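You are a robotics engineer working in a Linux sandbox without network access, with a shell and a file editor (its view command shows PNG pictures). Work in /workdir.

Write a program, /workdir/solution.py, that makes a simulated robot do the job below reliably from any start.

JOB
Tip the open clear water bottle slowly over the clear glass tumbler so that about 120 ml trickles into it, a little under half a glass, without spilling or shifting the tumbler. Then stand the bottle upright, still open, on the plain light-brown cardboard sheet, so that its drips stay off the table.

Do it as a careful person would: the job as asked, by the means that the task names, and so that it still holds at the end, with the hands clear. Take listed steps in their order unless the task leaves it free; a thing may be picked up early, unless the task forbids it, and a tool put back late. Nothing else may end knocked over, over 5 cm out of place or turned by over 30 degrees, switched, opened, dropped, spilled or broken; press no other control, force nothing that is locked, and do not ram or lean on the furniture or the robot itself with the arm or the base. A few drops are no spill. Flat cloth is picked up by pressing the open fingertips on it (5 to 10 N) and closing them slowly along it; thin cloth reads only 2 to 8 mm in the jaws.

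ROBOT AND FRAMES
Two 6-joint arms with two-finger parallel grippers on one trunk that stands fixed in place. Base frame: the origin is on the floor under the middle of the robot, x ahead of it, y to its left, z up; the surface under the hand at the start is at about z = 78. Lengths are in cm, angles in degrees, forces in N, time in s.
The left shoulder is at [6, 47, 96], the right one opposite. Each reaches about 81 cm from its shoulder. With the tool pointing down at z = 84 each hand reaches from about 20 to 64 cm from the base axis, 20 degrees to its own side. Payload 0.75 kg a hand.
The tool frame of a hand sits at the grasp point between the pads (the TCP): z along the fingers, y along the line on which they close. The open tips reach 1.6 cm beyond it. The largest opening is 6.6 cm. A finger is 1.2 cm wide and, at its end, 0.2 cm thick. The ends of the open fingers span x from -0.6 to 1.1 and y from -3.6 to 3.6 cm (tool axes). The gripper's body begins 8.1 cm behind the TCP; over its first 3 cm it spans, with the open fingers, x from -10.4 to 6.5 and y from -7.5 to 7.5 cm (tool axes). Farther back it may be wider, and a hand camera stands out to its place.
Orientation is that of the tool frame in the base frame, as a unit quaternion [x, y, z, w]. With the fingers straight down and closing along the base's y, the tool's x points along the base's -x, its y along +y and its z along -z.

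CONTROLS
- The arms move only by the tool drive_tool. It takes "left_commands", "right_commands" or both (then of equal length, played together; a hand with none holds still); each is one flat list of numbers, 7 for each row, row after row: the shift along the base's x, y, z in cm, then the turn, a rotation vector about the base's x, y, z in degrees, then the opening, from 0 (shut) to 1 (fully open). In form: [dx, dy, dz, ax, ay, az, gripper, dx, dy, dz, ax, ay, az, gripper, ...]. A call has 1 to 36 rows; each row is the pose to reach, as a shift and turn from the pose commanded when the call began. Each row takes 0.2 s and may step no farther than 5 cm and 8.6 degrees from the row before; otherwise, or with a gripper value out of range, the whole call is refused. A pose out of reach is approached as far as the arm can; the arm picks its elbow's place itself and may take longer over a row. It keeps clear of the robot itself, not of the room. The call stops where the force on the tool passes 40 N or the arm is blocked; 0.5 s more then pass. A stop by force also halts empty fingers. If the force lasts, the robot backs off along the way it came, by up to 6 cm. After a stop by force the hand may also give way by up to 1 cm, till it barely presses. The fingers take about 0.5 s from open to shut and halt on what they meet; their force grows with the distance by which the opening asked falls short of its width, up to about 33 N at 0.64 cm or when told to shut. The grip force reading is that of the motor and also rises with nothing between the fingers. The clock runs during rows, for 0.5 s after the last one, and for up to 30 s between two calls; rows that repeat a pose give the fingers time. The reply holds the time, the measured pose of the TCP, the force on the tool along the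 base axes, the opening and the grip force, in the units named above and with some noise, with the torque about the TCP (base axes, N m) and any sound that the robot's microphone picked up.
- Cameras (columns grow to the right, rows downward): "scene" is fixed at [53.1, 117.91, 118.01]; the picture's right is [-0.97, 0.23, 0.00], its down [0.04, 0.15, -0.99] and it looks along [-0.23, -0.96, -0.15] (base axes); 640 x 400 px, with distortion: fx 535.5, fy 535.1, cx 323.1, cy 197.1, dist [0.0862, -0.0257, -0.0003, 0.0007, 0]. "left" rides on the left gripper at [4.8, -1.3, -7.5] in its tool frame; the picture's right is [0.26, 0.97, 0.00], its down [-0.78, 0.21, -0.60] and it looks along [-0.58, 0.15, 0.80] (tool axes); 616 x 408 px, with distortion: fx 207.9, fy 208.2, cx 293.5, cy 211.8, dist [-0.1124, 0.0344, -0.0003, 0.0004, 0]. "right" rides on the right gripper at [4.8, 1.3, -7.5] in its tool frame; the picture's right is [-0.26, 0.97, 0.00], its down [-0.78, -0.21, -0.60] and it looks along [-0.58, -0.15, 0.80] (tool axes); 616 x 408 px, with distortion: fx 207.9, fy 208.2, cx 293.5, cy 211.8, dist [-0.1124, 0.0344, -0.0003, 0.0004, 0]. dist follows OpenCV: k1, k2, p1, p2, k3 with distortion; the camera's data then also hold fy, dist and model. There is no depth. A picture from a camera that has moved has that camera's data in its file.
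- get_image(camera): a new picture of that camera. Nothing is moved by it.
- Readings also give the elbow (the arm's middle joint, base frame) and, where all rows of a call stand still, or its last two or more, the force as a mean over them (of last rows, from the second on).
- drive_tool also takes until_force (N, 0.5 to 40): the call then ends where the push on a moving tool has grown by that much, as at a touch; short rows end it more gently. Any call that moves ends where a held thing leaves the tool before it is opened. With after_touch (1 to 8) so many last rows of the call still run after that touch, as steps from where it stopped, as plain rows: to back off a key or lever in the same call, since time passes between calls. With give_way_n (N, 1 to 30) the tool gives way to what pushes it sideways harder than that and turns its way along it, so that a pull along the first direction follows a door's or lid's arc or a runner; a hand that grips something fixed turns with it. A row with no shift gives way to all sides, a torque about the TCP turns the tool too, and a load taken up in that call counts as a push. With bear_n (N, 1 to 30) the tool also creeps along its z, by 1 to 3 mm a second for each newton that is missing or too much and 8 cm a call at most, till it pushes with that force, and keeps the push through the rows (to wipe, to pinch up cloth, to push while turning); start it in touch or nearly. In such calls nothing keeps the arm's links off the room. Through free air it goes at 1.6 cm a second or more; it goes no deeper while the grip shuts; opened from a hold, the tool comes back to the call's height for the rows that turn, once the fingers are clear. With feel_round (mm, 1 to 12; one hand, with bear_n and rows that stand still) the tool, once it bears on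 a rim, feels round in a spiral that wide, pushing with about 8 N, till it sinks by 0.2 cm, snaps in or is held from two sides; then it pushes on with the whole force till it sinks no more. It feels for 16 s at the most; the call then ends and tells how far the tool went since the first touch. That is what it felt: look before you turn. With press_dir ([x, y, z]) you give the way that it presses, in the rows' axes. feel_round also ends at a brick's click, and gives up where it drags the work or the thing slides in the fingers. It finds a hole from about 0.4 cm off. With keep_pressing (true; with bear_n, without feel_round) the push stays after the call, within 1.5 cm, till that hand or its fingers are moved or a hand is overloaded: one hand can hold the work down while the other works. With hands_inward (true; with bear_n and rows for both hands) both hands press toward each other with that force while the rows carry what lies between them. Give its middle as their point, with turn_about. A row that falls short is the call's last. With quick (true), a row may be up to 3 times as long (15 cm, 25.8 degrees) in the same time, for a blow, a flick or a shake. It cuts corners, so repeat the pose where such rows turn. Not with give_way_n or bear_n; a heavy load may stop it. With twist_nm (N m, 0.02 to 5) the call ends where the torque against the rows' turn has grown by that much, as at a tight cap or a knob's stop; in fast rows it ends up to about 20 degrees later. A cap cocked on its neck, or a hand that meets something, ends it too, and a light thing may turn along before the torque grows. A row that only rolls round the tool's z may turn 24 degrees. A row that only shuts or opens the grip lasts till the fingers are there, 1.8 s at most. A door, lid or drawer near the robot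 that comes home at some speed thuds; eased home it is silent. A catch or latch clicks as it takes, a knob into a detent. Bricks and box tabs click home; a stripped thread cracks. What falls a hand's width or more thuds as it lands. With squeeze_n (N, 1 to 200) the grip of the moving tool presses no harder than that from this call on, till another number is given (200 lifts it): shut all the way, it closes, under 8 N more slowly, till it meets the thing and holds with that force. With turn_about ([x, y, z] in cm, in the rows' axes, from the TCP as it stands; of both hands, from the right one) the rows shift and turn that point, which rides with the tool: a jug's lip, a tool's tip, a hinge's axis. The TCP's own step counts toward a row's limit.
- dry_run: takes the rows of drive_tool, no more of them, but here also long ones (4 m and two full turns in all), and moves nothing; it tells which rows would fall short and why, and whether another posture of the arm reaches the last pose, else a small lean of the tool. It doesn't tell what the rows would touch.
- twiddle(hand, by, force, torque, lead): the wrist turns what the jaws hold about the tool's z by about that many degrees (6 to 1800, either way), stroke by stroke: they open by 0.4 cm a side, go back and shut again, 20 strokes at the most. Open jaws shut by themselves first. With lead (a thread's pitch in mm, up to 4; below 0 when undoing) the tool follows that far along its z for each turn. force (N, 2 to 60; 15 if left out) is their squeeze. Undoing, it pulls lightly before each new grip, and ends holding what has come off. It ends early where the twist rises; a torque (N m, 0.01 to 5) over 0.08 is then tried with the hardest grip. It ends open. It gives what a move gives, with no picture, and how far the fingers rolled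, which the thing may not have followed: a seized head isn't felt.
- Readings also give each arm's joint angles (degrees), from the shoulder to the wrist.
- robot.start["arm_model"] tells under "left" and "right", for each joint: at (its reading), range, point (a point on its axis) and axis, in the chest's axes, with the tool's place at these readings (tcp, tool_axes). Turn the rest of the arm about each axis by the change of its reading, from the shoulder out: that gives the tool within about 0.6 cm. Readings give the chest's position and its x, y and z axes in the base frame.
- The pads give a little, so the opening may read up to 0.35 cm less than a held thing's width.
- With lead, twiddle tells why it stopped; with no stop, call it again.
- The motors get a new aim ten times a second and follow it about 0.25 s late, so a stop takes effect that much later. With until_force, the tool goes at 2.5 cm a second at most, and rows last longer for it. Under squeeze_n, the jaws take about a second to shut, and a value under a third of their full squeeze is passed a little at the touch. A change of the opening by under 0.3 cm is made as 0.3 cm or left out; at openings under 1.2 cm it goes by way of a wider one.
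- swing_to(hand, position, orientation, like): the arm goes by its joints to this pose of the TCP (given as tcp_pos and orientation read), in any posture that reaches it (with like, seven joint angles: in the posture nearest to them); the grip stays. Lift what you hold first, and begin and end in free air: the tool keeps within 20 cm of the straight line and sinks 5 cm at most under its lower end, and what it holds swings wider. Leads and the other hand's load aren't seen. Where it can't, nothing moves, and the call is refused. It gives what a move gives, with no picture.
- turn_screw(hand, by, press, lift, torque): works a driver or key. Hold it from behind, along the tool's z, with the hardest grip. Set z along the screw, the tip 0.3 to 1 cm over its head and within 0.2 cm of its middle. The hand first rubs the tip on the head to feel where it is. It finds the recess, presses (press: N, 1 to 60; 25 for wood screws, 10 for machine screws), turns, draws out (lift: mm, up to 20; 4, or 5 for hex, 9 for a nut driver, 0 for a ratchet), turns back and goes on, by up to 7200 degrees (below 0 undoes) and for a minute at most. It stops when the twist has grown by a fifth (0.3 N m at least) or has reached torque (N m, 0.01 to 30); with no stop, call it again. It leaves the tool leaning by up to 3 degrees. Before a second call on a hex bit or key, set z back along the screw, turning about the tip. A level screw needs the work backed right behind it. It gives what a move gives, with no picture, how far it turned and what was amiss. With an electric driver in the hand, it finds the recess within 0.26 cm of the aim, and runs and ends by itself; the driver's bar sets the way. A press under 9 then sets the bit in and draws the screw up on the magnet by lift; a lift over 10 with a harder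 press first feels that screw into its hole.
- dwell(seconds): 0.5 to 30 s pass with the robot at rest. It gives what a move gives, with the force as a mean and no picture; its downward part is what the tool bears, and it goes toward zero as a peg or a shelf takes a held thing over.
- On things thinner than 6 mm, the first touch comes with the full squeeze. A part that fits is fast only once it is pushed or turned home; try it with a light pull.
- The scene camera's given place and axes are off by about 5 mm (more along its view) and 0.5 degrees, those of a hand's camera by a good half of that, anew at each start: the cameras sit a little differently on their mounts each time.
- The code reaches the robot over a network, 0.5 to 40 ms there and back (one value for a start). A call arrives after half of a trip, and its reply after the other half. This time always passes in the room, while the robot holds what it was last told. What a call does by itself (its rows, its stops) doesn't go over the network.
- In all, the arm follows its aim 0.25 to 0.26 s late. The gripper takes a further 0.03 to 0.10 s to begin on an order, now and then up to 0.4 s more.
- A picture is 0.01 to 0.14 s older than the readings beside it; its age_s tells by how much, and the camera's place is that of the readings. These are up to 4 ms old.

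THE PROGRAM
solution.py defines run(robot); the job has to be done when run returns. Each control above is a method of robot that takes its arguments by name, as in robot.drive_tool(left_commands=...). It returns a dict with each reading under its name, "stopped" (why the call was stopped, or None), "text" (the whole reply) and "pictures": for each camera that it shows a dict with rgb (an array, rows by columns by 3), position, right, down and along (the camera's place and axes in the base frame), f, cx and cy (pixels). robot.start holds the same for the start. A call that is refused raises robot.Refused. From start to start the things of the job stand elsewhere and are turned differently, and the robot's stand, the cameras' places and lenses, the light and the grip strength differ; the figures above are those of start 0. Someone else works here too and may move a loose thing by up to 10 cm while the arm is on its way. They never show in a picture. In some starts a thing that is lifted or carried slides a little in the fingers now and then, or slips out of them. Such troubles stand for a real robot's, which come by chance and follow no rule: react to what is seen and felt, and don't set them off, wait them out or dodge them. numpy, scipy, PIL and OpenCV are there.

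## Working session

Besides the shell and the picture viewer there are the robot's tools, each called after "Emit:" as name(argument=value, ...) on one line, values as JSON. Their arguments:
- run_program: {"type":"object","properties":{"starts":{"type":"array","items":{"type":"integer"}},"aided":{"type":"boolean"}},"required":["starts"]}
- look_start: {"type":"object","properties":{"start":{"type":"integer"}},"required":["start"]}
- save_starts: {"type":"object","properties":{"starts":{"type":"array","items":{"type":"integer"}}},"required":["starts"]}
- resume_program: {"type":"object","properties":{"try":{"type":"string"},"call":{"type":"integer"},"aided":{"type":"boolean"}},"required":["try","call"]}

Start 0 reads:
time_s: 0.0
left_tcp_pos: [30.46, 18.27, 112.54]
left_orientation: [0.001, 1.0, 0.004, -0.003]
left_wrist_force: [-0.4, -0.6, -0.7]
left_moment: [-0.01, 0.01, 0.0]
left_finger_gap: 6.6
left_gripper_force: 0.0
left_joint angles: [49.6, 5.5, 0.0, 70.5, 0.0, 104.6, 49.5]
left_elbow: [11.7, 40.3, 125.3]
right_tcp_pos: [27.42, -9.41, 107.77]
right_orientation: [-0.001, 1.0, -0.004, -0.003]
right_wrist_force: [0.5, 0.7, 0.5]
right_moment: [-0.02, 0.07, 0.03]
right_finger_gap: 6.6
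right_gripper_force: 0.0
right_joint angles: [60.3, 15.6, 0.0, 65.8, 0.1, 99.2, 60.2]
right_elbow: [12.8, -35.0, 123.29]
chest position: [0.01, -0.0, 96.0]
chest axes: [[1.0, -0.0002, 0.0], [0.0002, 1.0, 0.0], [0.0, 0.0, 1.0]]
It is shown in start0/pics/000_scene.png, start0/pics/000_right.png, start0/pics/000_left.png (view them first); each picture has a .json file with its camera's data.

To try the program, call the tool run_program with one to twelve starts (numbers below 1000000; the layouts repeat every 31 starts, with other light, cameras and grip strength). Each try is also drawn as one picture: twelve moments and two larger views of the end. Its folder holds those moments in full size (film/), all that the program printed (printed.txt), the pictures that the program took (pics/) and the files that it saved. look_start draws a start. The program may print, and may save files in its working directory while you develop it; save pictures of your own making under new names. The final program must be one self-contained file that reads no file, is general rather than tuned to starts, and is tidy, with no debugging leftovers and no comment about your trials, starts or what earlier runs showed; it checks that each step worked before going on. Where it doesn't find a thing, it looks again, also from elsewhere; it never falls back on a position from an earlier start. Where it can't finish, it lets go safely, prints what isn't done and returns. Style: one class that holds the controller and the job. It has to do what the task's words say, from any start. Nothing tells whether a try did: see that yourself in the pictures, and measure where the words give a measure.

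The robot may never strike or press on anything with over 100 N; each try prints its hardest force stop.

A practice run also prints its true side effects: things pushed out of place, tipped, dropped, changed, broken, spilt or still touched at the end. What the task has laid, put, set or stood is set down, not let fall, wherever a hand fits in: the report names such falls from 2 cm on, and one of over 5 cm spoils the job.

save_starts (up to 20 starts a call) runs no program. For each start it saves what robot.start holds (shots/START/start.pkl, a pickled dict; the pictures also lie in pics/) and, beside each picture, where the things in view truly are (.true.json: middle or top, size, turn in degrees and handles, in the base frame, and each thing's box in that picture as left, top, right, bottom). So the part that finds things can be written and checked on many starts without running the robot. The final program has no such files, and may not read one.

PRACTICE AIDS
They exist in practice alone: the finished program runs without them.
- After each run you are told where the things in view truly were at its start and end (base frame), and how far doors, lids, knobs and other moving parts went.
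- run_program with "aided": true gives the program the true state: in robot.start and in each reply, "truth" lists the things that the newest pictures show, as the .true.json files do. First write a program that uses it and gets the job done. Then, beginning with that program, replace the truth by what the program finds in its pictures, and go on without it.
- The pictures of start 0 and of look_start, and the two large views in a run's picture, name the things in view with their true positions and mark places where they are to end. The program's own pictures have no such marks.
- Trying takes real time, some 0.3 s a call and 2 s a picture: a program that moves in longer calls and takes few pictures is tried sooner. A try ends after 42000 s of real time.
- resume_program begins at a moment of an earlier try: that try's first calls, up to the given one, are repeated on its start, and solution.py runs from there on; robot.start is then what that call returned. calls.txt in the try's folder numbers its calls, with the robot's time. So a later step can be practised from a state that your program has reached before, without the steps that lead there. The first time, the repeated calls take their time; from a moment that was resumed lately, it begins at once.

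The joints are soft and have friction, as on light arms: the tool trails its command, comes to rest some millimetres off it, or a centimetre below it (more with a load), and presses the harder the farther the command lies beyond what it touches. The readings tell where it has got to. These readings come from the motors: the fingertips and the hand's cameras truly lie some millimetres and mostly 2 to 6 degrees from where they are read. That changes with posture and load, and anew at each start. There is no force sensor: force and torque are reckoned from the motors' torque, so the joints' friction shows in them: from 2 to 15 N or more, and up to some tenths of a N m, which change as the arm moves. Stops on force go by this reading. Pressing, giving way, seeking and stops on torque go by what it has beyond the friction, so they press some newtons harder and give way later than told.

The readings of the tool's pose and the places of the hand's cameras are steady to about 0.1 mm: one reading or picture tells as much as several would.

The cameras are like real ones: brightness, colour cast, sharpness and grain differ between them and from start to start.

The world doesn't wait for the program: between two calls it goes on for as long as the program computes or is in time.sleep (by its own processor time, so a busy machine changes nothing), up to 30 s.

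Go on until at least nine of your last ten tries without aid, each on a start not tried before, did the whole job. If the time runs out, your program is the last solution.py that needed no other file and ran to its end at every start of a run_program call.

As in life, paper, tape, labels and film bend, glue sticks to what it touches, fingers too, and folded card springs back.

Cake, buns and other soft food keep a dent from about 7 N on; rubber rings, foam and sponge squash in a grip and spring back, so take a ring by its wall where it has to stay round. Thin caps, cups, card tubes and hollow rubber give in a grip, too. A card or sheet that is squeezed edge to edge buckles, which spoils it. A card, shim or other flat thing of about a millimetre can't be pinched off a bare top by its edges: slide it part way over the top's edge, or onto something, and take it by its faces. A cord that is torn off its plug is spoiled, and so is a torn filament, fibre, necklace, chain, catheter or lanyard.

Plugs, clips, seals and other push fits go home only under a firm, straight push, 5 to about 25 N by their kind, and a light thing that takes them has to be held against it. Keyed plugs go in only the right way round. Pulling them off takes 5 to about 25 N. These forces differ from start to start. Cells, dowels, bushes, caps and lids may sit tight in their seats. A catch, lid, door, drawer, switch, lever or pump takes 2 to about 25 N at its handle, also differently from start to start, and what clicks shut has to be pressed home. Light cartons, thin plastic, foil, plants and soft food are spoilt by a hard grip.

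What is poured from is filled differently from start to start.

```bash
cd /workdir; ls -laR . | head -50; cat start0/pics/*.json; nproc; free -g; python3 -c "import cv2, scipy, numpy; print(cv2.__version__, scipy.__version__, numpy.__version__)"; pip list 2>/dev/null
```

```text
.:
total 16
drwxr-xr-x  4 agent agent 4096 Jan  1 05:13 .
drwxr-xr-x 22 root  root  4096 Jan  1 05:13 ..
drwxr-xr-x  2 agent agent 4096 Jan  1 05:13 pics
drwxr-xr-x  3 agent agent 4096 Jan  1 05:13 start0

./pics:
total 8
drwxr-xr-x 2 agent agent 4096 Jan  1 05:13 .
drwxr-xr-x 4 agent agent 4096 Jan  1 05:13 ..

./start0:
total 12
drwxr-xr-x 3 agent agent 4096 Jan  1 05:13 .
drwxr-xr-x 4 agent agent 4096 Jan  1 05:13 ..
drwxr-xr-x 2 agent agent 4096 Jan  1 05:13 pics

./start0/pics:
total 1056
drwxr-xr-x 2 agent agent   4096 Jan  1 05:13 .
drwxr-xr-x 3 agent agent   4096 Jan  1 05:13 ..
-rw-r--r-- 1 agent agent    273 Jan  1  1970 000_left.json
-rw-r--r-- 1 agent agent 368302 Jan  1  1970 000_left.png
-rw-r--r-- 1 agent agent    273 Jan  1  1970 000_right.json
-rw-r--r-- 1 agent agent 340291 Jan  1  1970 000_right.png
-rw-r--r-- 1 agent agent    273 Jan  1  1970 000_scene.json
-rw-r--r-- 1 agent agent 347959 Jan  1  1970 000_scene.png
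{"position": [25.73, 17.01, 120.0], "right": [-0.2538, 0.9672, 0.0098], "down": [0.7796, 0.1986, 0.594], "along": [0.5725, 0.1584, -0.8044], "f": 207.9, "cx": 293.5, "cy": 211.8, "fy": 208.2, "dist": [-0.1124, 0.0344, -0.0003, 0.0004, 0], "model": "radial", "age_s": 0.022}{"position": [22.71, -8.08, 115.23], "right": [0.2558, 0.9667, -0.0102], "down": [0.7797, -0.2, 0.5933], "along": [0.5715, -0.1597, -0.805], "f": 207.9, "cx": 293.5, "cy": 211.8, "fy": 208.2, "dist": [-0.1124, 0.0344, -0.0003, 0.0004, 0], "model": "radial", "age_s": 0.049}{"position": [53.1, 117.91, 118.01], "right": [-0.9736, 0.2284, 0.0], "down": [0.0352, 0.15, -0.9881], "along": [-0.2257, -0.9619, -0.1541], "f": 535.5, "cx": 323.1, "cy": 197.1, "fy": 535.1, "dist": [0.0862, -0.0257, -0.0003, 0.0007, 0], "model": "radial", "age_s": 0.054}2
               total        used        free      shared  buff/cache   available
Mem:               3           0           3           0           0           3
Swap:              0           0           0
4.12.0 1.16.1 2.3.5
```

View /workdir/start0/pics/000_scene.png

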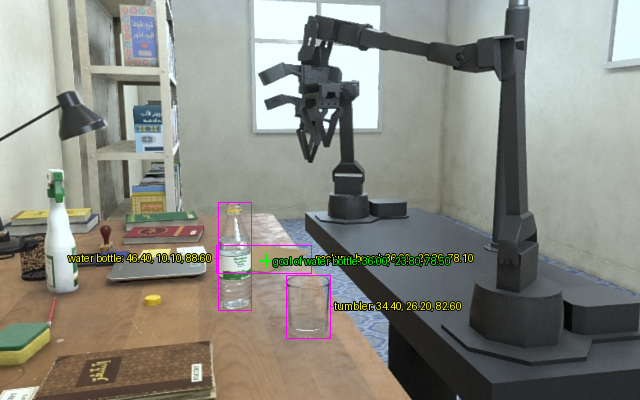

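View /workdir/start0/pics/000_right.png

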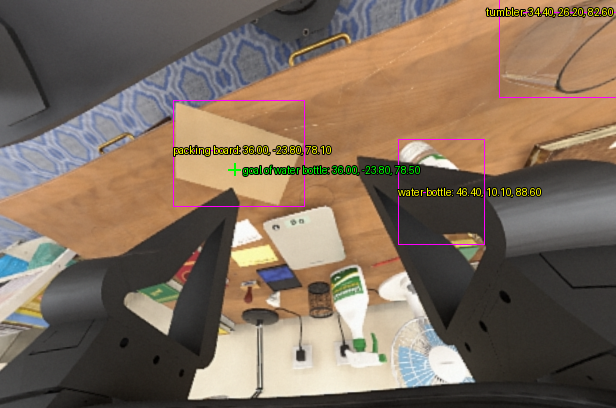

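View /workdir/start0/pics/000_left.png

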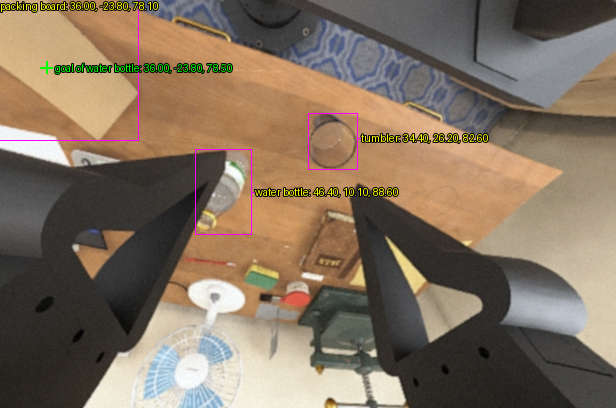

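Emit:
save_starts(starts=[0,1,2,3,4,5,6,7,8,9,10,11,12,13,14,15,16,17,18,19])

```text
shots/0: start.pkl, pics/000_scene.true.json, pics/000_right.true.json, pics/000_left.true.json
shots/1: start.pkl, pics/000_scene.true.json, pics/000_right.true.json, pics/000_left.true.json
shots/2: start.pkl, pics/000_scene.true.json, pics/000_right.true.json, pics/000_left.true.json
shots/3: start.pkl, pics/000_scene.true.json, pics/000_right.true.json, pics/000_left.true.json
shots/4: start.pkl, pics/000_scene.true.json, pics/000_right.true.json, pics/000_left.true.json
shots/5: start.pkl, pics/000_scene.true.json, pics/000_right.true.json, pics/000_left.true.json
shots/6: start.pkl, pics/000_scene.true.json, pics/000_right.true.json, pics/000_left.true.json
shots/7: start.pkl, pics/000_scene.true.json, pics/000_right.true.json, pics/000_left.true.json
shots/8: start.pkl, pics/000_scene.true.json, pics/000_right.true.json, pics/000_left.true.json
shots/9: start.pkl, pics/000_scene.true.json, pics/000_right.true.json, pics/000_left.true.json
shots/10: start.pkl, pics/000_scene.true.json, pics/000_right.true.json, pics/000_left.true.json
shots/11: start.pkl, pics/000_scene.true.json, pics/000_right.true.json, pics/000_left.true.json
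shots/12: start.pkl, pics/000_scene.true.json, pics/000_right.true.json, pics/000_left.true.json
shots/13: start.pkl, pics/000_scene.true.json, pics/000_right.true.json, pics/000_left.true.json
shots/14: start.pkl, pics/000_scene.true.json, pics/000_right.true.json, pics/000_left.true.json
shots/15: start.pkl, pics/000_scene.true.json, pics/000_right.true.json, pics/000_left.true.json
shots/16: start.pkl, pics/000_scene.true.json, pics/000_right.true.json, pics/000_left.true.json
shots/17: start.pkl, pics/000_scene.true.json, pics/000_right.true.json, pics/000_left.true.json
shots/18: start.pkl, pics/000_scene.true.json, pics/000_right.true.json, pics/000_left.true.json
shots/19: start.pkl, pics/000_scene.true.json, pics/000_right.true.json, pics/000_left.true.json
```

```bash
cd /workdir; ls shots/0 shots/0/pics; cat shots/0/pics/*.true.json; python3 -c "
import pickle
d=pickle.load(open('shots/0/start.pkl','rb'))
for k,v in d.items():
    if k=='pictures':
        for c,p in v.items(): print(c,{a:(b if a!='rgb' else b.shape) for a,b in p.items()})
    else: print(k,':',v)
"
```

```text
shots/0:
pics
start.pkl

shots/0/pics:
000_left.json
000_left.png
000_left.true.json
000_right.json
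000_right.png
000_right.true.json
000_scene.json
000_scene.png
000_scene.true.json
{"time_s": 0.0, "things": [{"name": "water bottle", "centre": [46.4, 10.1, 88.6], "size": [6.4, 6.4, 21.3], "yaw": -161.0, "tilt": 0, "foot_top_z": [78.0, 99.3], "box": [195, 149, 251, 234]}, {"name": "tumbler", "centre": [34.4, 26.2, 82.6], "size": [8.0, 7.8, 9.2], "yaw": 167.0, "tilt": 0, "foot_top_z": [78.0, 87.2], "box": [308, 113, 357, 169]}, {"name": "packing board", "centre": [36.0, -23.8, 78.1], "size": [23.0, 15.8, 0.2], "yaw": -129.0, "tilt": 0, "foot_top_z": [78.0, 78.2], "box": [-277, -264, 138, 140]}]}{"time_s": 0.0, "things": [{"name": "water bottle", "centre": [46.4, 10.1, 88.6], "size": [6.4, 6.4, 21.3], "yaw": -161.0, "tilt": 0, "foot_top_z": [78.0, 99.3], "box": [398, 139, 484, 244]}, {"name": "tumbler", "centre": [34.4, 26.2, 82.6], "size": [8.0, 7.8, 9.2], "yaw": 167.0, "tilt": 0, "foot_top_z": [78.0, 87.2], "box": [499, -78, 804, 97]}, {"name": "packing board", "centre": [36.0, -23.8, 78.1], "size": [23.0, 15.8, 0.2], "yaw": -129.0, "tilt": 0, "foot_top_z": [78.0, 78.2], "box": [173, 100, 304, 206]}]}{"time_s": 0.0, "things": [{"name": "water bottle", "centre": [46.4, 10.1, 88.6], "size": [6.4, 6.4, 21.3], "yaw": -161.0, "tilt": 0, "foot_top_z": [78.0, 99.3], "box": [218, 202, 251, 310]}, {"name": "tumbler", "centre": [34.4, 26.2, 82.6], "size": [8.0, 7.8, 9.2], "yaw": 167.0, "tilt": 0, "foot_top_z": [78.0, 87.2], "box": [286, 275, 330, 338]}, {"name": "packing board", "centre": [36.0, -23.8, 78.1], "size": [23.0, 15.8, 0.2], "yaw": -129.0, "tilt": 0, "foot_top_z": [78.0, 78.2], "box": [216, 245, 311, 273]}]}stopped : None
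text : time_s: 0.0
left_tcp_pos: [30.46, 18.27, 112.54]
left_orientation: [0.001, 1.0, 0.004, -0.003]
left_wrist_force: [-0.4, -0.6, -0.7]
left_moment: [-0.01, 0.01, 0.0]
left_finger_gap: 6.6
left_gripper_force: 0.0
left_joint angles: [49.6, 5.5, 0.0, 70.5, 0.0, 104.6, 49.5]
left_elbow: [11.7, 40.3, 125.3]
right_tcp_pos: [27.42, -9.41, 107.77]
right_orientation: [-0.001, 1.0, -0.004, -0.003]
right_wrist_force: [0.5, 0.7, 0.5]
right_moment: [-0.02, 0.07, 0.03]
right_finger_gap: 6.6
right_gripper_force: 0.0
right_joint angles: [60.3, 15.6, 0.0, 65.8, 0.1, 99.2, 60.2]
right_elbow: [12.8, -35.0, 123.29]
chest position: [0.01, -0.0, 96.0]
chest axes: [[1.0, -0.0002, 0.0], [0.0002, 1.0, 0.0], [0.0, 0.0, 1.0]]
time_s : 0.0
left_tcp_pos : [30.46, 18.27, 112.54]
left_orientation : [0.001, 1.0, 0.004, -0.003]
left_wrist_force : [-0.4, -0.6, -0.7]
left_moment : [-0.01, 0.01, 0.0]
left_finger_gap : 6.6
left_gripper_force : 0.0
left_joint angles : [49.6, 5.5, 0.0, 70.5, 0.0, 104.6, 49.5]
left_elbow : [11.7, 40.3, 125.3]
right_tcp_pos : [27.42, -9.41, 107.77]
right_orientation : [-0.001, 1.0, -0.004, -0.003]
right_wrist_force : [0.5, 0.7, 0.5]
right_moment : [-0.02, 0.07, 0.03]
right_finger_gap : 6.6
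right_gripper_force : 0.0
right_joint angles : [60.3, 15.6, 0.0, 65.8, 0.1, 99.2, 60.2]
right_elbow : [12.8, -35.0, 123.29]
chest position : [0.01, -0.0, 96.0]
chest axes : [[1.0, -0.0002, 0.0], [0.0002, 1.0, 0.0], [0.0, 0.0, 1.0]]
scene {'position': array([ 53.1 , 117.91, 118.01]), 'right': array([-0.9736,  0.2284,  0.    ]), 'down': array([ 0.0352,  0.15  , -0.9881]), 'along': array([-0.2257, -0.9619, -0.1541]), 'f': 535.5, 'cx': 323.1, 'cy': 197.1, 'fy': 535.1, 'dist': array([ 0.0862, -0.0257, -0.0003,  0.0007,  0.    ]), 'model': 'radial', 'age_s': 0.054, 'rgb': (400, 640, 3)}
right {'position': array([ 22.71,  -8.08, 115.23]), 'right': array([ 0.2558,  0.9667, -0.0102]), 'down': array([ 0.7797, -0.2   ,  0.5933]), 'along': array([ 0.5715, -0.1597, -0.805 ]), 'f': 207.9, 'cx': 293.5, 'cy': 211.8, 'fy': 208.2, 'dist': array([-0.1124,  0.0344, -0.0003,  0.0004,  0.    ]), 'model': 'radial', 'age_s': 0.049, 'rgb': (408, 616, 3)}
left {'position': array([ 25.73,  17.01, 120.  ]), 'right': array([-0.2538,  0.9672,  0.0098]), 'down': array([0.7796, 0.1986, 0.594 ]), 'along': array([ 0.5725,  0.1584, -0.8044]), 'f': 207.9, 'cx': 293.5, 'cy': 211.8, 'fy': 208.2, 'dist': array([-0.1124,  0.0344, -0.0003,  0.0004,  0.    ]), 'model': 'radial', 'age_s': 0.022, 'rgb': (408, 616, 3)}
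arm_model : {'left': {'at': [49.64, 5.54, 0.0, 70.48, -0.04, 104.6, 49.53], 'range': [[-175.0, 175.0], [-104.0, 70.0], [0.0, 0.0], [2.0, 178.0], [-175.0, 175.0], [-105.0, 126.0], [-175.0, 175.0]], 'point': [[6.0, 47.0, -4.8], [6.0, 47.0, 0.0], [6.0, 47.0, 0.0], [11.72, 40.28, 29.28], [24.28, 25.49, 34.11], [30.57, 18.09, 36.53], [30.5, 18.18, 26.05]], 'axis': [[0.0, 0.0, -1.0], [0.762, 0.6476, 0.0], [0.0, 0.0, 0.0], [0.762, 0.6476, 0.0], [-0.6284, 0.7394, -0.2415], [0.7619, 0.6477, 0.0006], [0.0066, -0.0087, 0.9999]], 'slides': [False, False, False, False, False, False, False], 'tcp': [30.44, 18.27, 16.55], 'tool_axes': [[-1.0, 0.0009, 0.0058], [0.001, 1.0, 0.0087], [-0.0058, 0.0087, -0.9999]]}, 'right': {'at': [60.28, 15.61, 0.0, 65.84, 0.14, 99.21, 60.17], 'range': [[-175.0, 175.0], [-104.0, 70.0], [0.0, 0.0], [2.0, 178.0], [-175.0, 175.0], [-105.0, 126.0], [-175.0, 175.0]], 'point': [[6.0, -47.0, -4.81], [6.0, -47.0, 0.0], [6.0, -47.0, 0.0], [12.84, -35.01, 27.29], [22.65, -17.83, 30.27], [27.55, -9.24, 31.75], [27.47, -9.34, 21.28]], 'axis': [[0.0, 0.0, 1.0], [-0.8685, 0.4957, 0.0], [0.0, 0.0, 0.0], [-0.8685, 0.4957, 0.0], [0.4902, 0.8588, 0.1488], [-0.8687, 0.4954, 0.0025], [-0.0078, -0.0087, -0.9999]], 'slides': [False, False, False, False, False, False, False], 'tcp': [27.4, -9.42, 11.78], 'tool_axes': [[-1.0, -0.0016, 0.0071], [-0.0017, 1.0, -0.0087], [-0.007, -0.0087, -0.9999]]}}
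```

Emit:
save_starts(starts=[20,21,22,23,24,25,26,27,28,29,30,31,32,33,34,35,36,37,38,39])

```text
shots/20: start.pkl, pics/000_scene.true.json, pics/000_right.true.json, pics/000_left.true.json
shots/21: start.pkl, pics/000_scene.true.json, pics/000_right.true.json, pics/000_left.true.json
shots/22: start.pkl, pics/000_scene.true.json, pics/000_right.true.json, pics/000_left.true.json
shots/23: start.pkl, pics/000_scene.true.json, pics/000_right.true.json, pics/000_left.true.json
shots/24: start.pkl, pics/000_scene.true.json, pics/000_right.true.json, pics/000_left.true.json
shots/25: start.pkl, pics/000_scene.true.json, pics/000_right.true.json, pics/000_left.true.json
shots/26: start.pkl, pics/000_scene.true.json, pics/000_right.true.json, pics/000_left.true.json
shots/27: start.pkl, pics/000_scene.true.json, pics/000_right.true.json, pics/000_left.true.json
shots/28: start.pkl, pics/000_scene.true.json, pics/000_right.true.json, pics/000_left.true.json
shots/29: start.pkl, pics/000_scene.true.json, pics/000_right.true.json, pics/000_left.true.json
shots/30: start.pkl, pics/000_scene.true.json, pics/000_right.true.json, pics/000_left.true.json
shots/31: start.pkl, pics/000_scene.true.json, pics/000_right.true.json, pics/000_left.true.json
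shots/32: start.pkl, pics/000_scene.true.json, pics/000_right.true.json, pics/000_left.true.json
shots/33: start.pkl, pics/000_scene.true.json, pics/000_right.true.json, pics/000_left.true.json
shots/34: start.pkl, pics/000_scene.true.json, pics/000_right.true.json, pics/000_left.true.json
shots/35: start.pkl, pics/000_scene.true.json, pics/000_right.true.json, pics/000_left.true.json
shots/36: start.pkl, pics/000_scene.true.json, pics/000_right.true.json, pics/000_left.true.json
shots/37: start.pkl, pics/000_scene.true.json, pics/000_right.true.json, pics/000_left.true.json
shots/38: start.pkl, pics/000_scene.true.json, pics/000_right.true.json, pics/000_left.true.json
shots/39: start.pkl, pics/000_scene.true.json, pics/000_right.true.json, pics/000_left.true.json
```

```bash
cd /workdir; cat > tbl.py <<'E'
import pickle,json,glob,sys
import numpy as np
for s in range(40):
    try: d=pickle.load(open(f'shots/{s}/start.pkl','rb'))
    except: continue
    T={}
    for c in ['scene','left','right']:
        for t in json.load(open(f'shots/{s}/pics/000_{c}.true.json'))['things']: T[t['name']]=t
    print(s,' | '.join(f"{n[:6]} {t['centre']} {t['size']} {t['yaw']:.0f}" for n,t in sorted(T.items())), np.round(d['pictures']['scene']['position']),np.round(d['left_tcp_pos']),np.round(d['right_tcp_pos']), d['chest position'])
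E
python3 tbl.py
```

```text
0 packin [36.0, -23.8, 78.1] [23.0, 15.8, 0.2] -129 | tumble [34.4, 26.2, 82.6] [8.0, 7.8, 9.2] 167 | water  [46.4, 10.1, 88.6] [6.4, 6.4, 21.3] -161 [ 53. 118. 118.] [ 30.  18. 113.] [ 27.  -9. 108.] [0.01, -0.0, 96.0]Traceback (most recent call last):
  File "/workdir/tbl.py", line 9, in <module>
    print(s,' | '.join(f"{n[:6]} {t['centre']} {t['size']} {t['yaw']:.0f}" for n,t in sorted(T.items())), np.round(d['pictures']['scene']['position']),np.round(d['left_tcp_pos']),np.round(d['right_tcp_pos']), d['chest position'])
            ~~~~~~~~~~^^^^^^^^^^^^^^^^^^^^^^^^^^^^^^^^^^^^^^^^^^^^^^^^^^^^^^^^^^^^^^^^^^^^^^^^^^^^^^^^^^
  File "/workdir/tbl.py", line 9, in <genexpr>
    print(s,' | '.join(f"{n[:6]} {t['centre']} {t['size']} {t['yaw']:.0f}" for n,t in sorted(T.items())), np.round(d['pictures']['scene']['position']),np.round(d['left_tcp_pos']),np.round(d['right_tcp_pos']), d['chest position'])
                                                ~^^^^^^^^
KeyError: 'size'
```

```bash
cd /workdir; cat shots/1/pics/*.true.json; cat > tbl.py <<'E'
import pickle,json,glob,sys
import numpy as np
for s in range(40):
    try: d=pickle.load(open(f'shots/{s}/start.pkl','rb'))
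    except: continue
    T={}
    for c in ['scene','left','right']:
        for t in json.load(open(f'shots/{s}/pics/000_{c}.true.json'))['things']:
            T.setdefault(t['name'],{}).update(t)
    print(s,' | '.join(f"{n[:6]} {t.get('centre')} {t.get('size')} {t.get('yaw')}" for n,t in sorted(T.items())), np.round(d['pictures']['scene']['position']),np.round(d['left_tcp_pos']),np.round(d['right_tcp_pos']))
E
python3 tbl.py
```

```text
{"time_s": 0.0, "things": [{"name": "water bottle", "centre": [50.2, -1.0, 88.6], "size": [6.4, 6.4, 21.3], "yaw": -68.0, "tilt": 0, "foot_top_z": [78.0, 99.3], "box": [180, 192, 225, 281]}, {"name": "tumbler", "centre": [51.6, 15.2, 82.6], "size": [8.0, 7.8, 9.2], "yaw": 117.0, "tilt": 0, "foot_top_z": [78.0, 87.2], "box": [259, 201, 300, 255]}, {"name": "packing board", "centre": [42.9, -23.6, 78.1], "size": [23.0, 15.8, 0.2], "yaw": -68.0, "tilt": 0, "foot_top_z": [78.0, 78.2], "box": [-36, 73, 169, 180]}, {"name": "kitchen scale tare button", "centre": [59.4, -32.5, 79.9], "handles": [[59.4, -32.5, 80.1]], "moves": "slides", "axis": [0.0, 0.0, -1.0], "now": -0.0, "shut_open": [0.0, 0.2]}]}{"time_s": 0.0, "things": [{"name": "water bottle", "centre": [50.2, -1.0, 88.6], "size": [6.4, 6.4, 21.3], "yaw": -68.0, "tilt": 0, "foot_top_z": [78.0, 99.3]}, {"name": "tumbler", "centre": [51.6, 15.2, 82.6], "size": [8.0, 7.8, 9.2], "yaw": 117.0, "tilt": 0, "foot_top_z": [78.0, 87.2], "box": [448, 143, 527, 171]}, {"name": "packing board", "centre": [42.9, -23.6, 78.1], "size": [23.0, 15.8, 0.2], "yaw": -68.0, "tilt": 0, "foot_top_z": [78.0, 78.2], "box": [205, 104, 343, 228]}, {"name": "kitchen scale tare button", "centre": [59.4, -32.5, 79.9], "handles": [[59.4, -32.5, 80.1]], "moves": "slides", "axis": [0.0, 0.0, -1.0], "now": -0.0, "shut_open":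 [0.0, 0.2]}]}{"time_s": 0.0, "things": [{"name": "water bottle", "centre": [50.2, -1.0, 88.6], "size": [6.4, 6.4, 21.3], "yaw": -68.0, "tilt": 0, "foot_top_z": [78.0, 99.3], "box": [330, 158, 362, 264]}, {"name": "tumbler", "centre": [51.6, 15.2, 82.6], "size": [8.0, 7.8, 9.2], "yaw": 117.0, "tilt": 0, "foot_top_z": [78.0, 87.2], "box": [310, 191, 335, 236]}, {"name": "packing board", "centre": [42.9, -23.6, 78.1], "size": [23.0, 15.8, 0.2], "yaw": -68.0, "tilt": 0, "foot_top_z": [78.0, 78.2], "box": [272, 278, 442, 373]}, {"name": "kitchen scale tare button", "centre": [59.4, -32.5, 79.9], "handles": [[59.4, -32.5, 80.1]], "moves": "slides", "axis": [0.0, 0.0, -1.0], "now": -0.0, "shut_open": [0.0, 0.2], "box": [468, 315, 481, 323]}]}0 packin [36.0, -23.8, 78.1] [23.0, 15.8, 0.2] -129.0 | tumble [34.4, 26.2, 82.6] [8.0, 7.8, 9.2] 167.0 | water  [46.4, 10.1, 88.6] [6.4, 6.4, 21.3] -161.0 [ 53. 118. 118.] [ 30.  18. 113.] [ 27.  -9. 108.]
1 kitche [59.4, -32.5, 79.9] None None | packin [42.9, -23.6, 78.1] [23.0, 15.8, 0.2] -68.0 | tumble [51.6, 15.2, 82.6] [8.0, 7.8, 9.2] 117.0 | water  [50.2, -1.0, 88.6] [6.4, 6.4, 21.3] -68.0 [ 16. -88. 119.] [ 27.  11. 108.] [ 31. -17. 108.]
2 dust c [65.7, 62.3, 78.1] None None | kitche [54.4, -27.5, 79.9] None None | packin [37.1, -28.0, 78.1] [23.0, 15.8, 0.2] -130.0 | tumble [41.2, 11.5, 82.6] [8.0, 7.8, 9.2] 71.0 | water  [52.8, 8.9, 88.6] [6.4, 6.4, 21.3] -109.0 [-39. -56. 133.] [ 34.  70. 107.] [ 27. -11. 108.]
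3 index  [55.5, -45.0, 78.0] [12.7, 7.6, 0.0] -85.0 | kitche [63.0, -27.0, 78.9] [17.0, 22.0, 1.8] -90.0 | kitche [54.4, -32.5, 79.9] None None | lid [63.0, -5.0, 78.6] [3.2, 3.2, 1.3] -90.0 | middle [44.8, -12.5, 65.7] None None | packin [35.7, -28.5, 78.1] [23.0, 15.8, 0.2] -159.0 | tumble [35.5, 8.4, 82.6] [8.0, 7.8, 9.2] 32.0 | water  [53.1, -6.9, 88.6] [6.4, 6.4, 21.3] -53.0 [ 23. -95. 115.] [ 29.   4. 108.] [ 35. -22. 108.]
4 index  [55.5, -40.0, 78.0] [12.7, 7.6, 0.0] -85.0 | kitche [63.0, -22.0, 78.9] [17.0, 22.0, 1.8] -90.0 | kitche [54.4, -27.5, 79.9] None None | packin [34.8, -25.2, 78.1] [23.0, 15.8, 0.2] 138.0 | tumble [53.0, 9.1, 82.6] [8.0, 7.8, 9.2] -8.0 | water  [31.0, 2.3, 88.6] [6.4, 6.4, 21.3] -110.0 [ 17.  65. 124.] [ 28.   9. 112.] [ 35. -23. 108.]
5 book [66.0, -81.8, 79.4] [15.6, 23.5, 2.8] -84.0 | gramma [65.9, -81.4, 80.9] None None | histor [63.6, -59.4, 80.3] None None | packin [34.4, -14.3, 78.1] [23.0, 15.8, 0.2] -167.0 | right  [44.8, -59.5, 65.7] None None | tumble [42.6, 28.2, 82.6] [8.0, 7.8, 9.2] -67.0 | water  [56.5, -1.4, 88.6] [6.4, 6.4, 21.3] 82.0 [ 65. 104. 143.] [ 31.  16. 108.] [ 35. -69. 106.]
6 kitche [54.4, -22.5, 79.9] None None | packin [35.6, -19.9, 78.1] [23.0, 15.8, 0.2] -52.0 | tumble [32.7, 15.3, 82.6] [8.0, 7.8, 9.2] -173.0 | water  [48.1, 5.4, 88.6] [6.4, 6.4, 21.3] 148.0 [ 52.  68. 132.] [ 27.  11. 110.] [ 26. -12. 108.]
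7 index  [55.5, -45.0, 78.0] [12.7, 7.6, 0.0] -85.0 | kitche [63.0, -27.0, 78.9] [17.0, 22.0, 1.8] -90.0 | kitche [54.4, -32.5, 79.9] None None | packin [36.4, -28.1, 78.1] [23.0, 15.8, 0.2] -65.0 | tumble [31.5, 9.0, 82.6] [8.0, 7.8, 9.2] -51.0 | water  [45.5, -3.4, 88.6] [6.4, 6.4, 21.3] 151.0 [ 40. -97. 115.] [ 28.   8. 108.] [ 33. -26. 108.]
8 kitche [54.4, -22.5, 79.9] None None | packin [35.2, -14.6, 78.1] [23.0, 15.8, 0.2] 146.0 | tumble [58.3, 22.5, 82.6] [8.0, 7.8, 9.2] -58.0 | water  [49.5, 8.5, 88.6] [6.4, 6.4, 21.3] 35.0 [ 84. -63. 124.] [ 31.  18. 108.] [ 28.  -7. 108.]
9 kitche [63.0, -27.0, 78.9] [17.0, 22.0, 1.8] -90.0 | kitche [54.4, -32.5, 79.9] None None | middle [44.8, -12.5, 65.7] None None | packin [32.7, -18.5, 78.1] [23.0, 15.8, 0.2] 99.0 | tumble [59.5, 14.4, 82.6] [8.0, 7.8, 9.2] -101.0 | water  [51.5, -9.1, 88.6] [6.4, 6.4, 21.3] 93.0 [ 61.  71. 117.] [ 27.  10. 108.] [ 31. -17. 108.]
10 index  [70.5, -44.5, 78.0] [12.7, 7.6, 0.0] -93.0 | kitche [68.0, -27.0, 78.9] [17.0, 22.0, 1.8] -90.0 | kitche [59.4, -32.5, 79.9] None None | packin [38.0, -31.0, 78.1] [23.0, 15.8, 0.2] -84.0 | tumble [48.6, 8.6, 82.6] [8.0, 7.8, 9.2] 97.0 | water  [52.1, -11.3, 88.6] [6.4, 6.4, 21.3] 139.0 [ 75.  53. 128.] [ 29.   3. 108.] [ 40. -33. 108.]
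11 book [58.0, 36.2, 79.5] [14.6, 22.0, 3.0] -90.0 | kitche [49.4, -27.5, 79.9] None None | lid [58.0, 0.0, 78.6] [3.2, 3.2, 1.3] -90.0 | packin [30.9, -15.7, 78.1] [23.0, 15.8, 0.2] -98.0 | poetry [58.0, 36.6, 81.1] None None | tumble [25.8, 19.9, 82.6] [8.0, 7.8, 9.2] -82.0 | water  [25.2, 4.7, 88.6] [6.4, 6.4, 21.3] 20.0 [ 96.  18. 132.] [ 31.  17. 108.] [ 28.  -9. 112.]
12 packin [42.6, -16.6, 78.1] [23.0, 15.8, 0.2] -69.0 | tumble [61.5, 9.0, 82.6] [8.0, 7.8, 9.2] -18.0 | water  [38.7, 6.7, 88.6] [6.4, 6.4, 21.3] 86.0 [ 48. -86. 117.] [ 26.  12. 108.] [ 27. -11. 112.]
13 kitche [54.4, -27.5, 79.9] None None | packin [35.0, -24.4, 78.1] [23.0, 15.8, 0.2] 65.0 | tumble [33.0, 11.9, 82.6] [8.0, 7.8, 9.2] 0.0 | water  [46.7, 13.7, 88.6] [6.4, 6.4, 21.3] -20.0 [ 18. -83. 135.] [ 32.  72. 106.] [ 27. -10. 108.]
14 kitche [54.4, -27.5, 79.9] None None | packin [34.4, -13.7, 78.1] [23.0, 15.8, 0.2] 2.0 | tumble [33.4, 11.2, 82.6] [8.0, 7.8, 9.2] 110.0 | water  [50.1, 2.1, 88.6] [6.4, 6.4, 21.3] -22.0 [ 69. -68. 118.] [ 31.  16. 108.] [ 27. -10. 110.]
15 kitche [63.0, -22.0, 78.9] [17.0, 22.0, 1.8] -90.0 | kitche [54.4, -27.5, 79.9] None None | packin [34.3, -23.6, 78.1] [23.0, 15.8, 0.2] 67.0 | tumble [36.8, 14.8, 82.6] [8.0, 7.8, 9.2] -174.0 | water  [42.5, -2.9, 88.6] [6.4, 6.4, 21.3] 111.0 [ 28. -91. 120.] [ 27.  11. 108.] [ 31. -17. 108.]
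16 kitche [54.4, -27.5, 79.9] None None | packin [39.1, -25.3, 78.1] [23.0, 15.8, 0.2] 107.0 | tumble [53.8, 17.7, 82.6] [8.0, 7.8, 9.2] -78.0 | water  [55.4, 5.7, 88.6] [6.4, 6.4, 21.3] 5.0 [ 61. -84. 128.] [ 31.  17. 108.] [ 26. -12. 108.]
17 kitche [58.0, -22.0, 78.9] [17.0, 22.0, 1.8] -90.0 | kitche [49.4, -27.5, 79.9] None None | lid [58.0, 0.0, 78.6] [3.2, 3.2, 1.3] -90.0 | middle [39.8, -7.5, 65.7] None None | packin [32.4, -23.7, 78.1] [23.0, 15.8, 0.2] -178.0 | tumble [48.5, 15.0, 82.6] [8.0, 7.8, 9.2] 18.0 | water  [27.8, 1.7, 88.6] [6.4, 6.4, 21.3] 157.0 [ 83.  50. 125.] [ 27.   9. 108.] [ 26. -12. 108.]
18 kitche [54.4, -32.5, 79.9] None None | packin [36.6, -24.4, 78.1] [23.0, 15.8, 0.2] -77.0 | tumble [51.8, 10.9, 82.6] [8.0, 7.8, 9.2] -13.0 | water  [48.0, -5.3, 88.6] [6.4, 6.4, 21.3] -98.0 [-22. -62. 130.] [ 29.   5. 108.] [ 29. -20. 113.]
19 kitche [58.0, -17.0, 78.9] [17.0, 22.0, 1.8] -90.0 | kitche [49.4, -22.5, 79.9] None None | lid [58.0, 5.0, 78.6] [3.2, 3.2, 1.3] -90.0 | middle [39.8, -2.5, 65.7] None None | packin [32.4, -10.6, 78.1] [23.0, 15.8, 0.2] -166.0 | tumble [37.7, 22.6, 82.6] [8.0, 7.8, 9.2] 111.0 | water  [45.2, 7.8, 88.6] [6.4, 6.4, 21.3] 146.0 [-36.  50. 119.] [ 31.  18. 108.] [ 28.  -7. 108.]
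20 index  [50.5, -40.0, 78.0] [12.7, 7.6, 0.0] -85.0 | kitche [58.0, -22.0, 78.9] [17.0, 22.0, 1.8] -90.0 | kitche [49.4, -27.5, 79.9] None None | middle [39.8, -7.5, 65.7] None None | packin [32.5, -29.8, 78.1] [23.0, 15.8, 0.2] 121.0 | tumble [30.0, 6.3, 82.6] [8.0, 7.8, 9.2] 66.0 | water  [42.0, 2.3, 88.6] [6.4, 6.4, 21.3] 162.0 [ 73.  50. 126.] [ 29.   5. 108.] [ 31. -18. 108.]
21 packin [41.9, -24.2, 78.1] [23.0, 15.8, 0.2] -51.0 | tumble [49.8, 12.2, 82.6] [8.0, 7.8, 9.2] -23.0 | water  [35.4, 8.4, 88.6] [6.4, 6.4, 21.3] 67.0 [ 23. -93. 125.] [ 27.  10. 108.] [ 27. -11. 108.]
22 dust c [65.7, 62.3, 78.1] None None | kitche [54.4, -27.5, 79.9] None None | packin [34.0, -21.0, 78.1] [23.0, 15.8, 0.2] 170.0 | tumble [33.0, 7.7, 82.6] [8.0, 7.8, 9.2] -149.0 | water  [49.9, 4.0, 88.6] [6.4, 6.4, 21.3] 108.0 [ 95. -98. 126.] [ 35.  70. 106.] [ 30. -18. 113.]
23 packin [41.5, -13.0, 78.1] [23.0, 15.8, 0.2] -105.0 | tumble [41.2, 22.0, 82.6] [8.0, 7.8, 9.2] 23.0 | water  [61.0, -4.0, 88.6] [6.4, 6.4, 21.3] 164.0 [ 72.  70. 126.] [ 27.  10. 108.] [ 27. -10. 108.]
24 kitche [54.4, -22.5, 79.9] None None | packin [36.6, -14.2, 78.1] [23.0, 15.8, 0.2] -142.0 | tumble [50.1, 9.9, 82.6] [8.0, 7.8, 9.2] -29.0 | water  [33.4, 12.6, 88.6] [6.4, 6.4, 21.3] 37.0 [ 72. -71. 127.] [ 27.  11. 108.] [ 26. -12. 108.]
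25 book [58.0, 36.2, 79.5] [14.6, 22.0, 3.0] -90.0 | kitche [58.0, -22.0, 78.9] [17.0, 22.0, 1.8] -90.0 | kitche [49.4, -27.5, 79.9] None None | lid [58.0, 0.0, 78.6] [3.2, 3.2, 1.3] -90.0 | middle [39.8, -7.5, 65.7] None None | packin [34.0, -11.0, 78.1] [23.0, 15.8, 0.2] -92.0 | poetry [58.0, 36.6, 81.1] None None | tumble [27.8, 14.5, 82.6] [8.0, 7.8, 9.2] -54.0 | water  [49.1, 0.4, 88.6] [6.4, 6.4, 21.3] -50.0 [ 60. -66. 130.] [ 31.  17. 108.] [ 26. -13. 108.]
26 kitche [59.4, -22.5, 79.9] None None | packin [42.5, -22.2, 78.1] [23.0, 15.8, 0.2] -81.0 | tumble [41.1, 25.7, 82.6] [8.0, 7.8, 9.2] 75.0 | water  [34.9, 10.3, 88.6] [6.4, 6.4, 21.3] 61.0 [ 74. -74. 131.] [ 35.  22. 108.] [ 28.  -6. 108.]
27 index  [55.5, -45.0, 78.0] [12.7, 7.6, 0.0] -85.0 | kitche [63.0, -27.0, 78.9] [17.0, 22.0, 1.8] -90.0 | kitche [54.4, -32.5, 79.9] None None | lid [63.0, -5.0, 78.6] [3.2, 3.2, 1.3] -90.0 | packin [33.4, -33.0, 78.1] [23.0, 15.8, 0.2] -81.0 | tumble [52.7, 5.1, 82.6] [8.0, 7.8, 9.2] 73.0 | water  [46.0, -12.1, 88.6] [6.4, 6.4, 21.3] -11.0 [ 96.  30. 125.] [ 29.   1. 108.] [ 33. -26. 108.]
28 kitche [63.0, -22.0, 78.9] [17.0, 22.0, 1.8] -90.0 | packin [40.5, -20.0, 78.1] [23.0, 15.8, 0.2] 78.0 | tumble [52.2, 6.9, 82.6] [8.0, 7.8, 9.2] -76.0 | water  [55.3, -5.6, 88.6] [6.4, 6.4, 21.3] -23.0 [ 60.  59. 129.] [ 27.  10. 108.] [ 31. -17. 108.]
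29 kitche [54.4, -27.5, 79.9] None None | packin [39.0, -20.1, 78.1] [23.0, 15.8, 0.2] 91.0 | tumble [43.1, 24.0, 82.6] [8.0, 7.8, 9.2] -114.0 | water  [32.6, 10.5, 88.6] [6.4, 6.4, 21.3] -66.0 [ -31. -106.  122.] [ 31.  18. 112.] [ 28.  -6. 108.]
30 kitche [63.0, -22.0, 78.9] [17.0, 22.0, 1.8] -90.0 | kitche [54.4, -27.5, 79.9] None None | packin [35.3, -28.6, 78.1] [23.0, 15.8, 0.2] 96.0 | tumble [46.7, 17.3, 82.6] [8.0, 7.8, 9.2] 154.0 | water  [28.7, -2.0, 88.6] [6.4, 6.4, 21.3] 4.0 [ 78.  57. 124.] [ 28.   7. 108.] [ 31. -17. 108.]
31 packin [36.0, -23.8, 78.1] [23.0, 15.8, 0.2] -129.0 | tumble [34.4, 26.2, 82.6] [8.0, 7.8, 9.2] 167.0 | water  [46.4, 10.1, 88.6] [6.4, 6.4, 21.3] -161.0 [ 31.  81. 132.] [ 30.  18. 108.] [ 28.  -9. 108.]
32 kitche [59.4, -32.5, 79.9] None None | packin [42.9, -23.6, 78.1] [23.0, 15.8, 0.2] -68.0 | tumble [51.6, 15.2, 82.6] [8.0, 7.8, 9.2] 117.0 | water  [50.2, -1.0, 88.6] [6.4, 6.4, 21.3] -68.0 [  25. -119.  146.] [ 28.   9. 111.] [ 30. -18. 108.]
33 dust c [65.7, 62.3, 78.1] None None | packin [37.1, -28.0, 78.1] [23.0, 15.8, 0.2] -130.0 | tumble [41.2, 11.5, 82.6] [8.0, 7.8, 9.2] 71.0 | water  [52.8, 8.9, 88.6] [6.4, 6.4, 21.3] -109.0 [-103. -157.  174.] [ 34.  70. 107.] [ 26. -13. 113.]
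34 kitche [54.4, -32.5, 79.9] None None | packin [35.7, -28.5, 78.1] [23.0, 15.8, 0.2] -159.0 | tumble [35.5, 8.4, 82.6] [8.0, 7.8, 9.2] 32.0 | water  [53.1, -6.9, 88.6] [6.4, 6.4, 21.3] -53.0 [ 68. -89. 116.] [ 28.   6. 108.] [ 30. -19. 114.]
35 packin [34.8, -25.2, 78.1] [23.0, 15.8, 0.2] 138.0 | tumble [53.0, 9.1, 82.6] [8.0, 7.8, 9.2] -8.0 | water  [31.0, 2.3, 88.6] [6.4, 6.4, 21.3] -110.0 [ -0.  94. 139.] [ 27.   9. 108.] [ 26. -13. 108.]
36 kitche [54.4, -27.5, 79.9] None None | packin [34.4, -14.3, 78.1] [23.0, 15.8, 0.2] -167.0 | tumble [42.6, 28.2, 82.6] [8.0, 7.8, 9.2] -67.0 | water  [56.5, -1.4, 88.6] [6.4, 6.4, 21.3] 82.0 [ 31. -74. 127.] [ 31.  18. 108.] [ 28.  -8. 108.]
37 kitche [54.4, -22.5, 79.9] None None | lid [63.0, 5.0, 78.6] [3.2, 3.2, 1.3] -90.0 | packin [35.6, -19.9, 78.1] [23.0, 15.8, 0.2] -52.0 | tumble [32.7, 15.3, 82.6] [8.0, 7.8, 9.2] -173.0 | water  [48.1, 5.4, 88.6] [6.4, 6.4, 21.3] 148.0 [  86. -108.  127.] [ 31.  17. 108.] [ 27. -10. 108.]
38 index  [55.5, -45.0, 78.0] [12.7, 7.6, 0.0] -85.0 | kitche [63.0, -27.0, 78.9] [17.0, 22.0, 1.8] -90.0 | kitche [54.4, -32.5, 79.9] None None | lid [63.0, -5.0, 78.6] [3.2, 3.2, 1.3] -90.0 | middle [44.8, -12.5, 65.7] None None | packin [36.4, -28.1, 78.1] [23.0, 15.8, 0.2] -65.0 | tumble [31.5, 9.0, 82.6] [8.0, 7.8, 9.2] -51.0 | water  [45.5, -3.4, 88.6] [6.4, 6.4, 21.3] 151.0 [ 58. -89. 127.] [ 28.   8. 108.] [ 35. -23. 108.]
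39 kitche [54.4, -22.5, 79.9] None None | packin [35.2, -14.6, 78.1] [23.0, 15.8, 0.2] 146.0 | tumble [58.3, 22.5, 82.6] [8.0, 7.8, 9.2] -58.0 | water  [49.5, 8.5, 88.6] [6.4, 6.4, 21.3] 35.0 [101. -51. 128.] [ 30.  75. 107.] [ 28.  -7. 108.]
```

```bash
cd /workdir; mkdir -p view; cat > mont.py <<'E'
import cv2,numpy as np,sys
def mont(files,out,cols,w):
    ims=[]
    for f in files:
        im=cv2.imread(f); im=cv2.resize(im,(w,int(w*0.64)),interpolation=cv2.INTER_AREA)
        cv2.putText(im,f.replace('shots/','').replace('pics/','')[-30:],(3,14),0,0.45,(0,0,255),1); ims.append(im)
    while len(ims)%cols: ims.append(ims[0]*0)
    cv2.imwrite(out,np.vstack([np.hstack(ims[i:i+cols]) for i in range(0,len(ims),cols)]))
if __name__=='__main__':
    mont(sys.argv[4:],sys.argv[1],int(sys.argv[2]),int(sys.argv[3]))
E
python3 mont.py view/a.png 3 640 shots/{0,1,2,3,4,5,6,7,8,9,10,11}/pics/000_scene.png
python3 mont.py view/b.png 3 616 shots/{0,1,2,3,4,5,6,7,8,9,10,11}/pics/000_left.png

```

```text
(no output)
```

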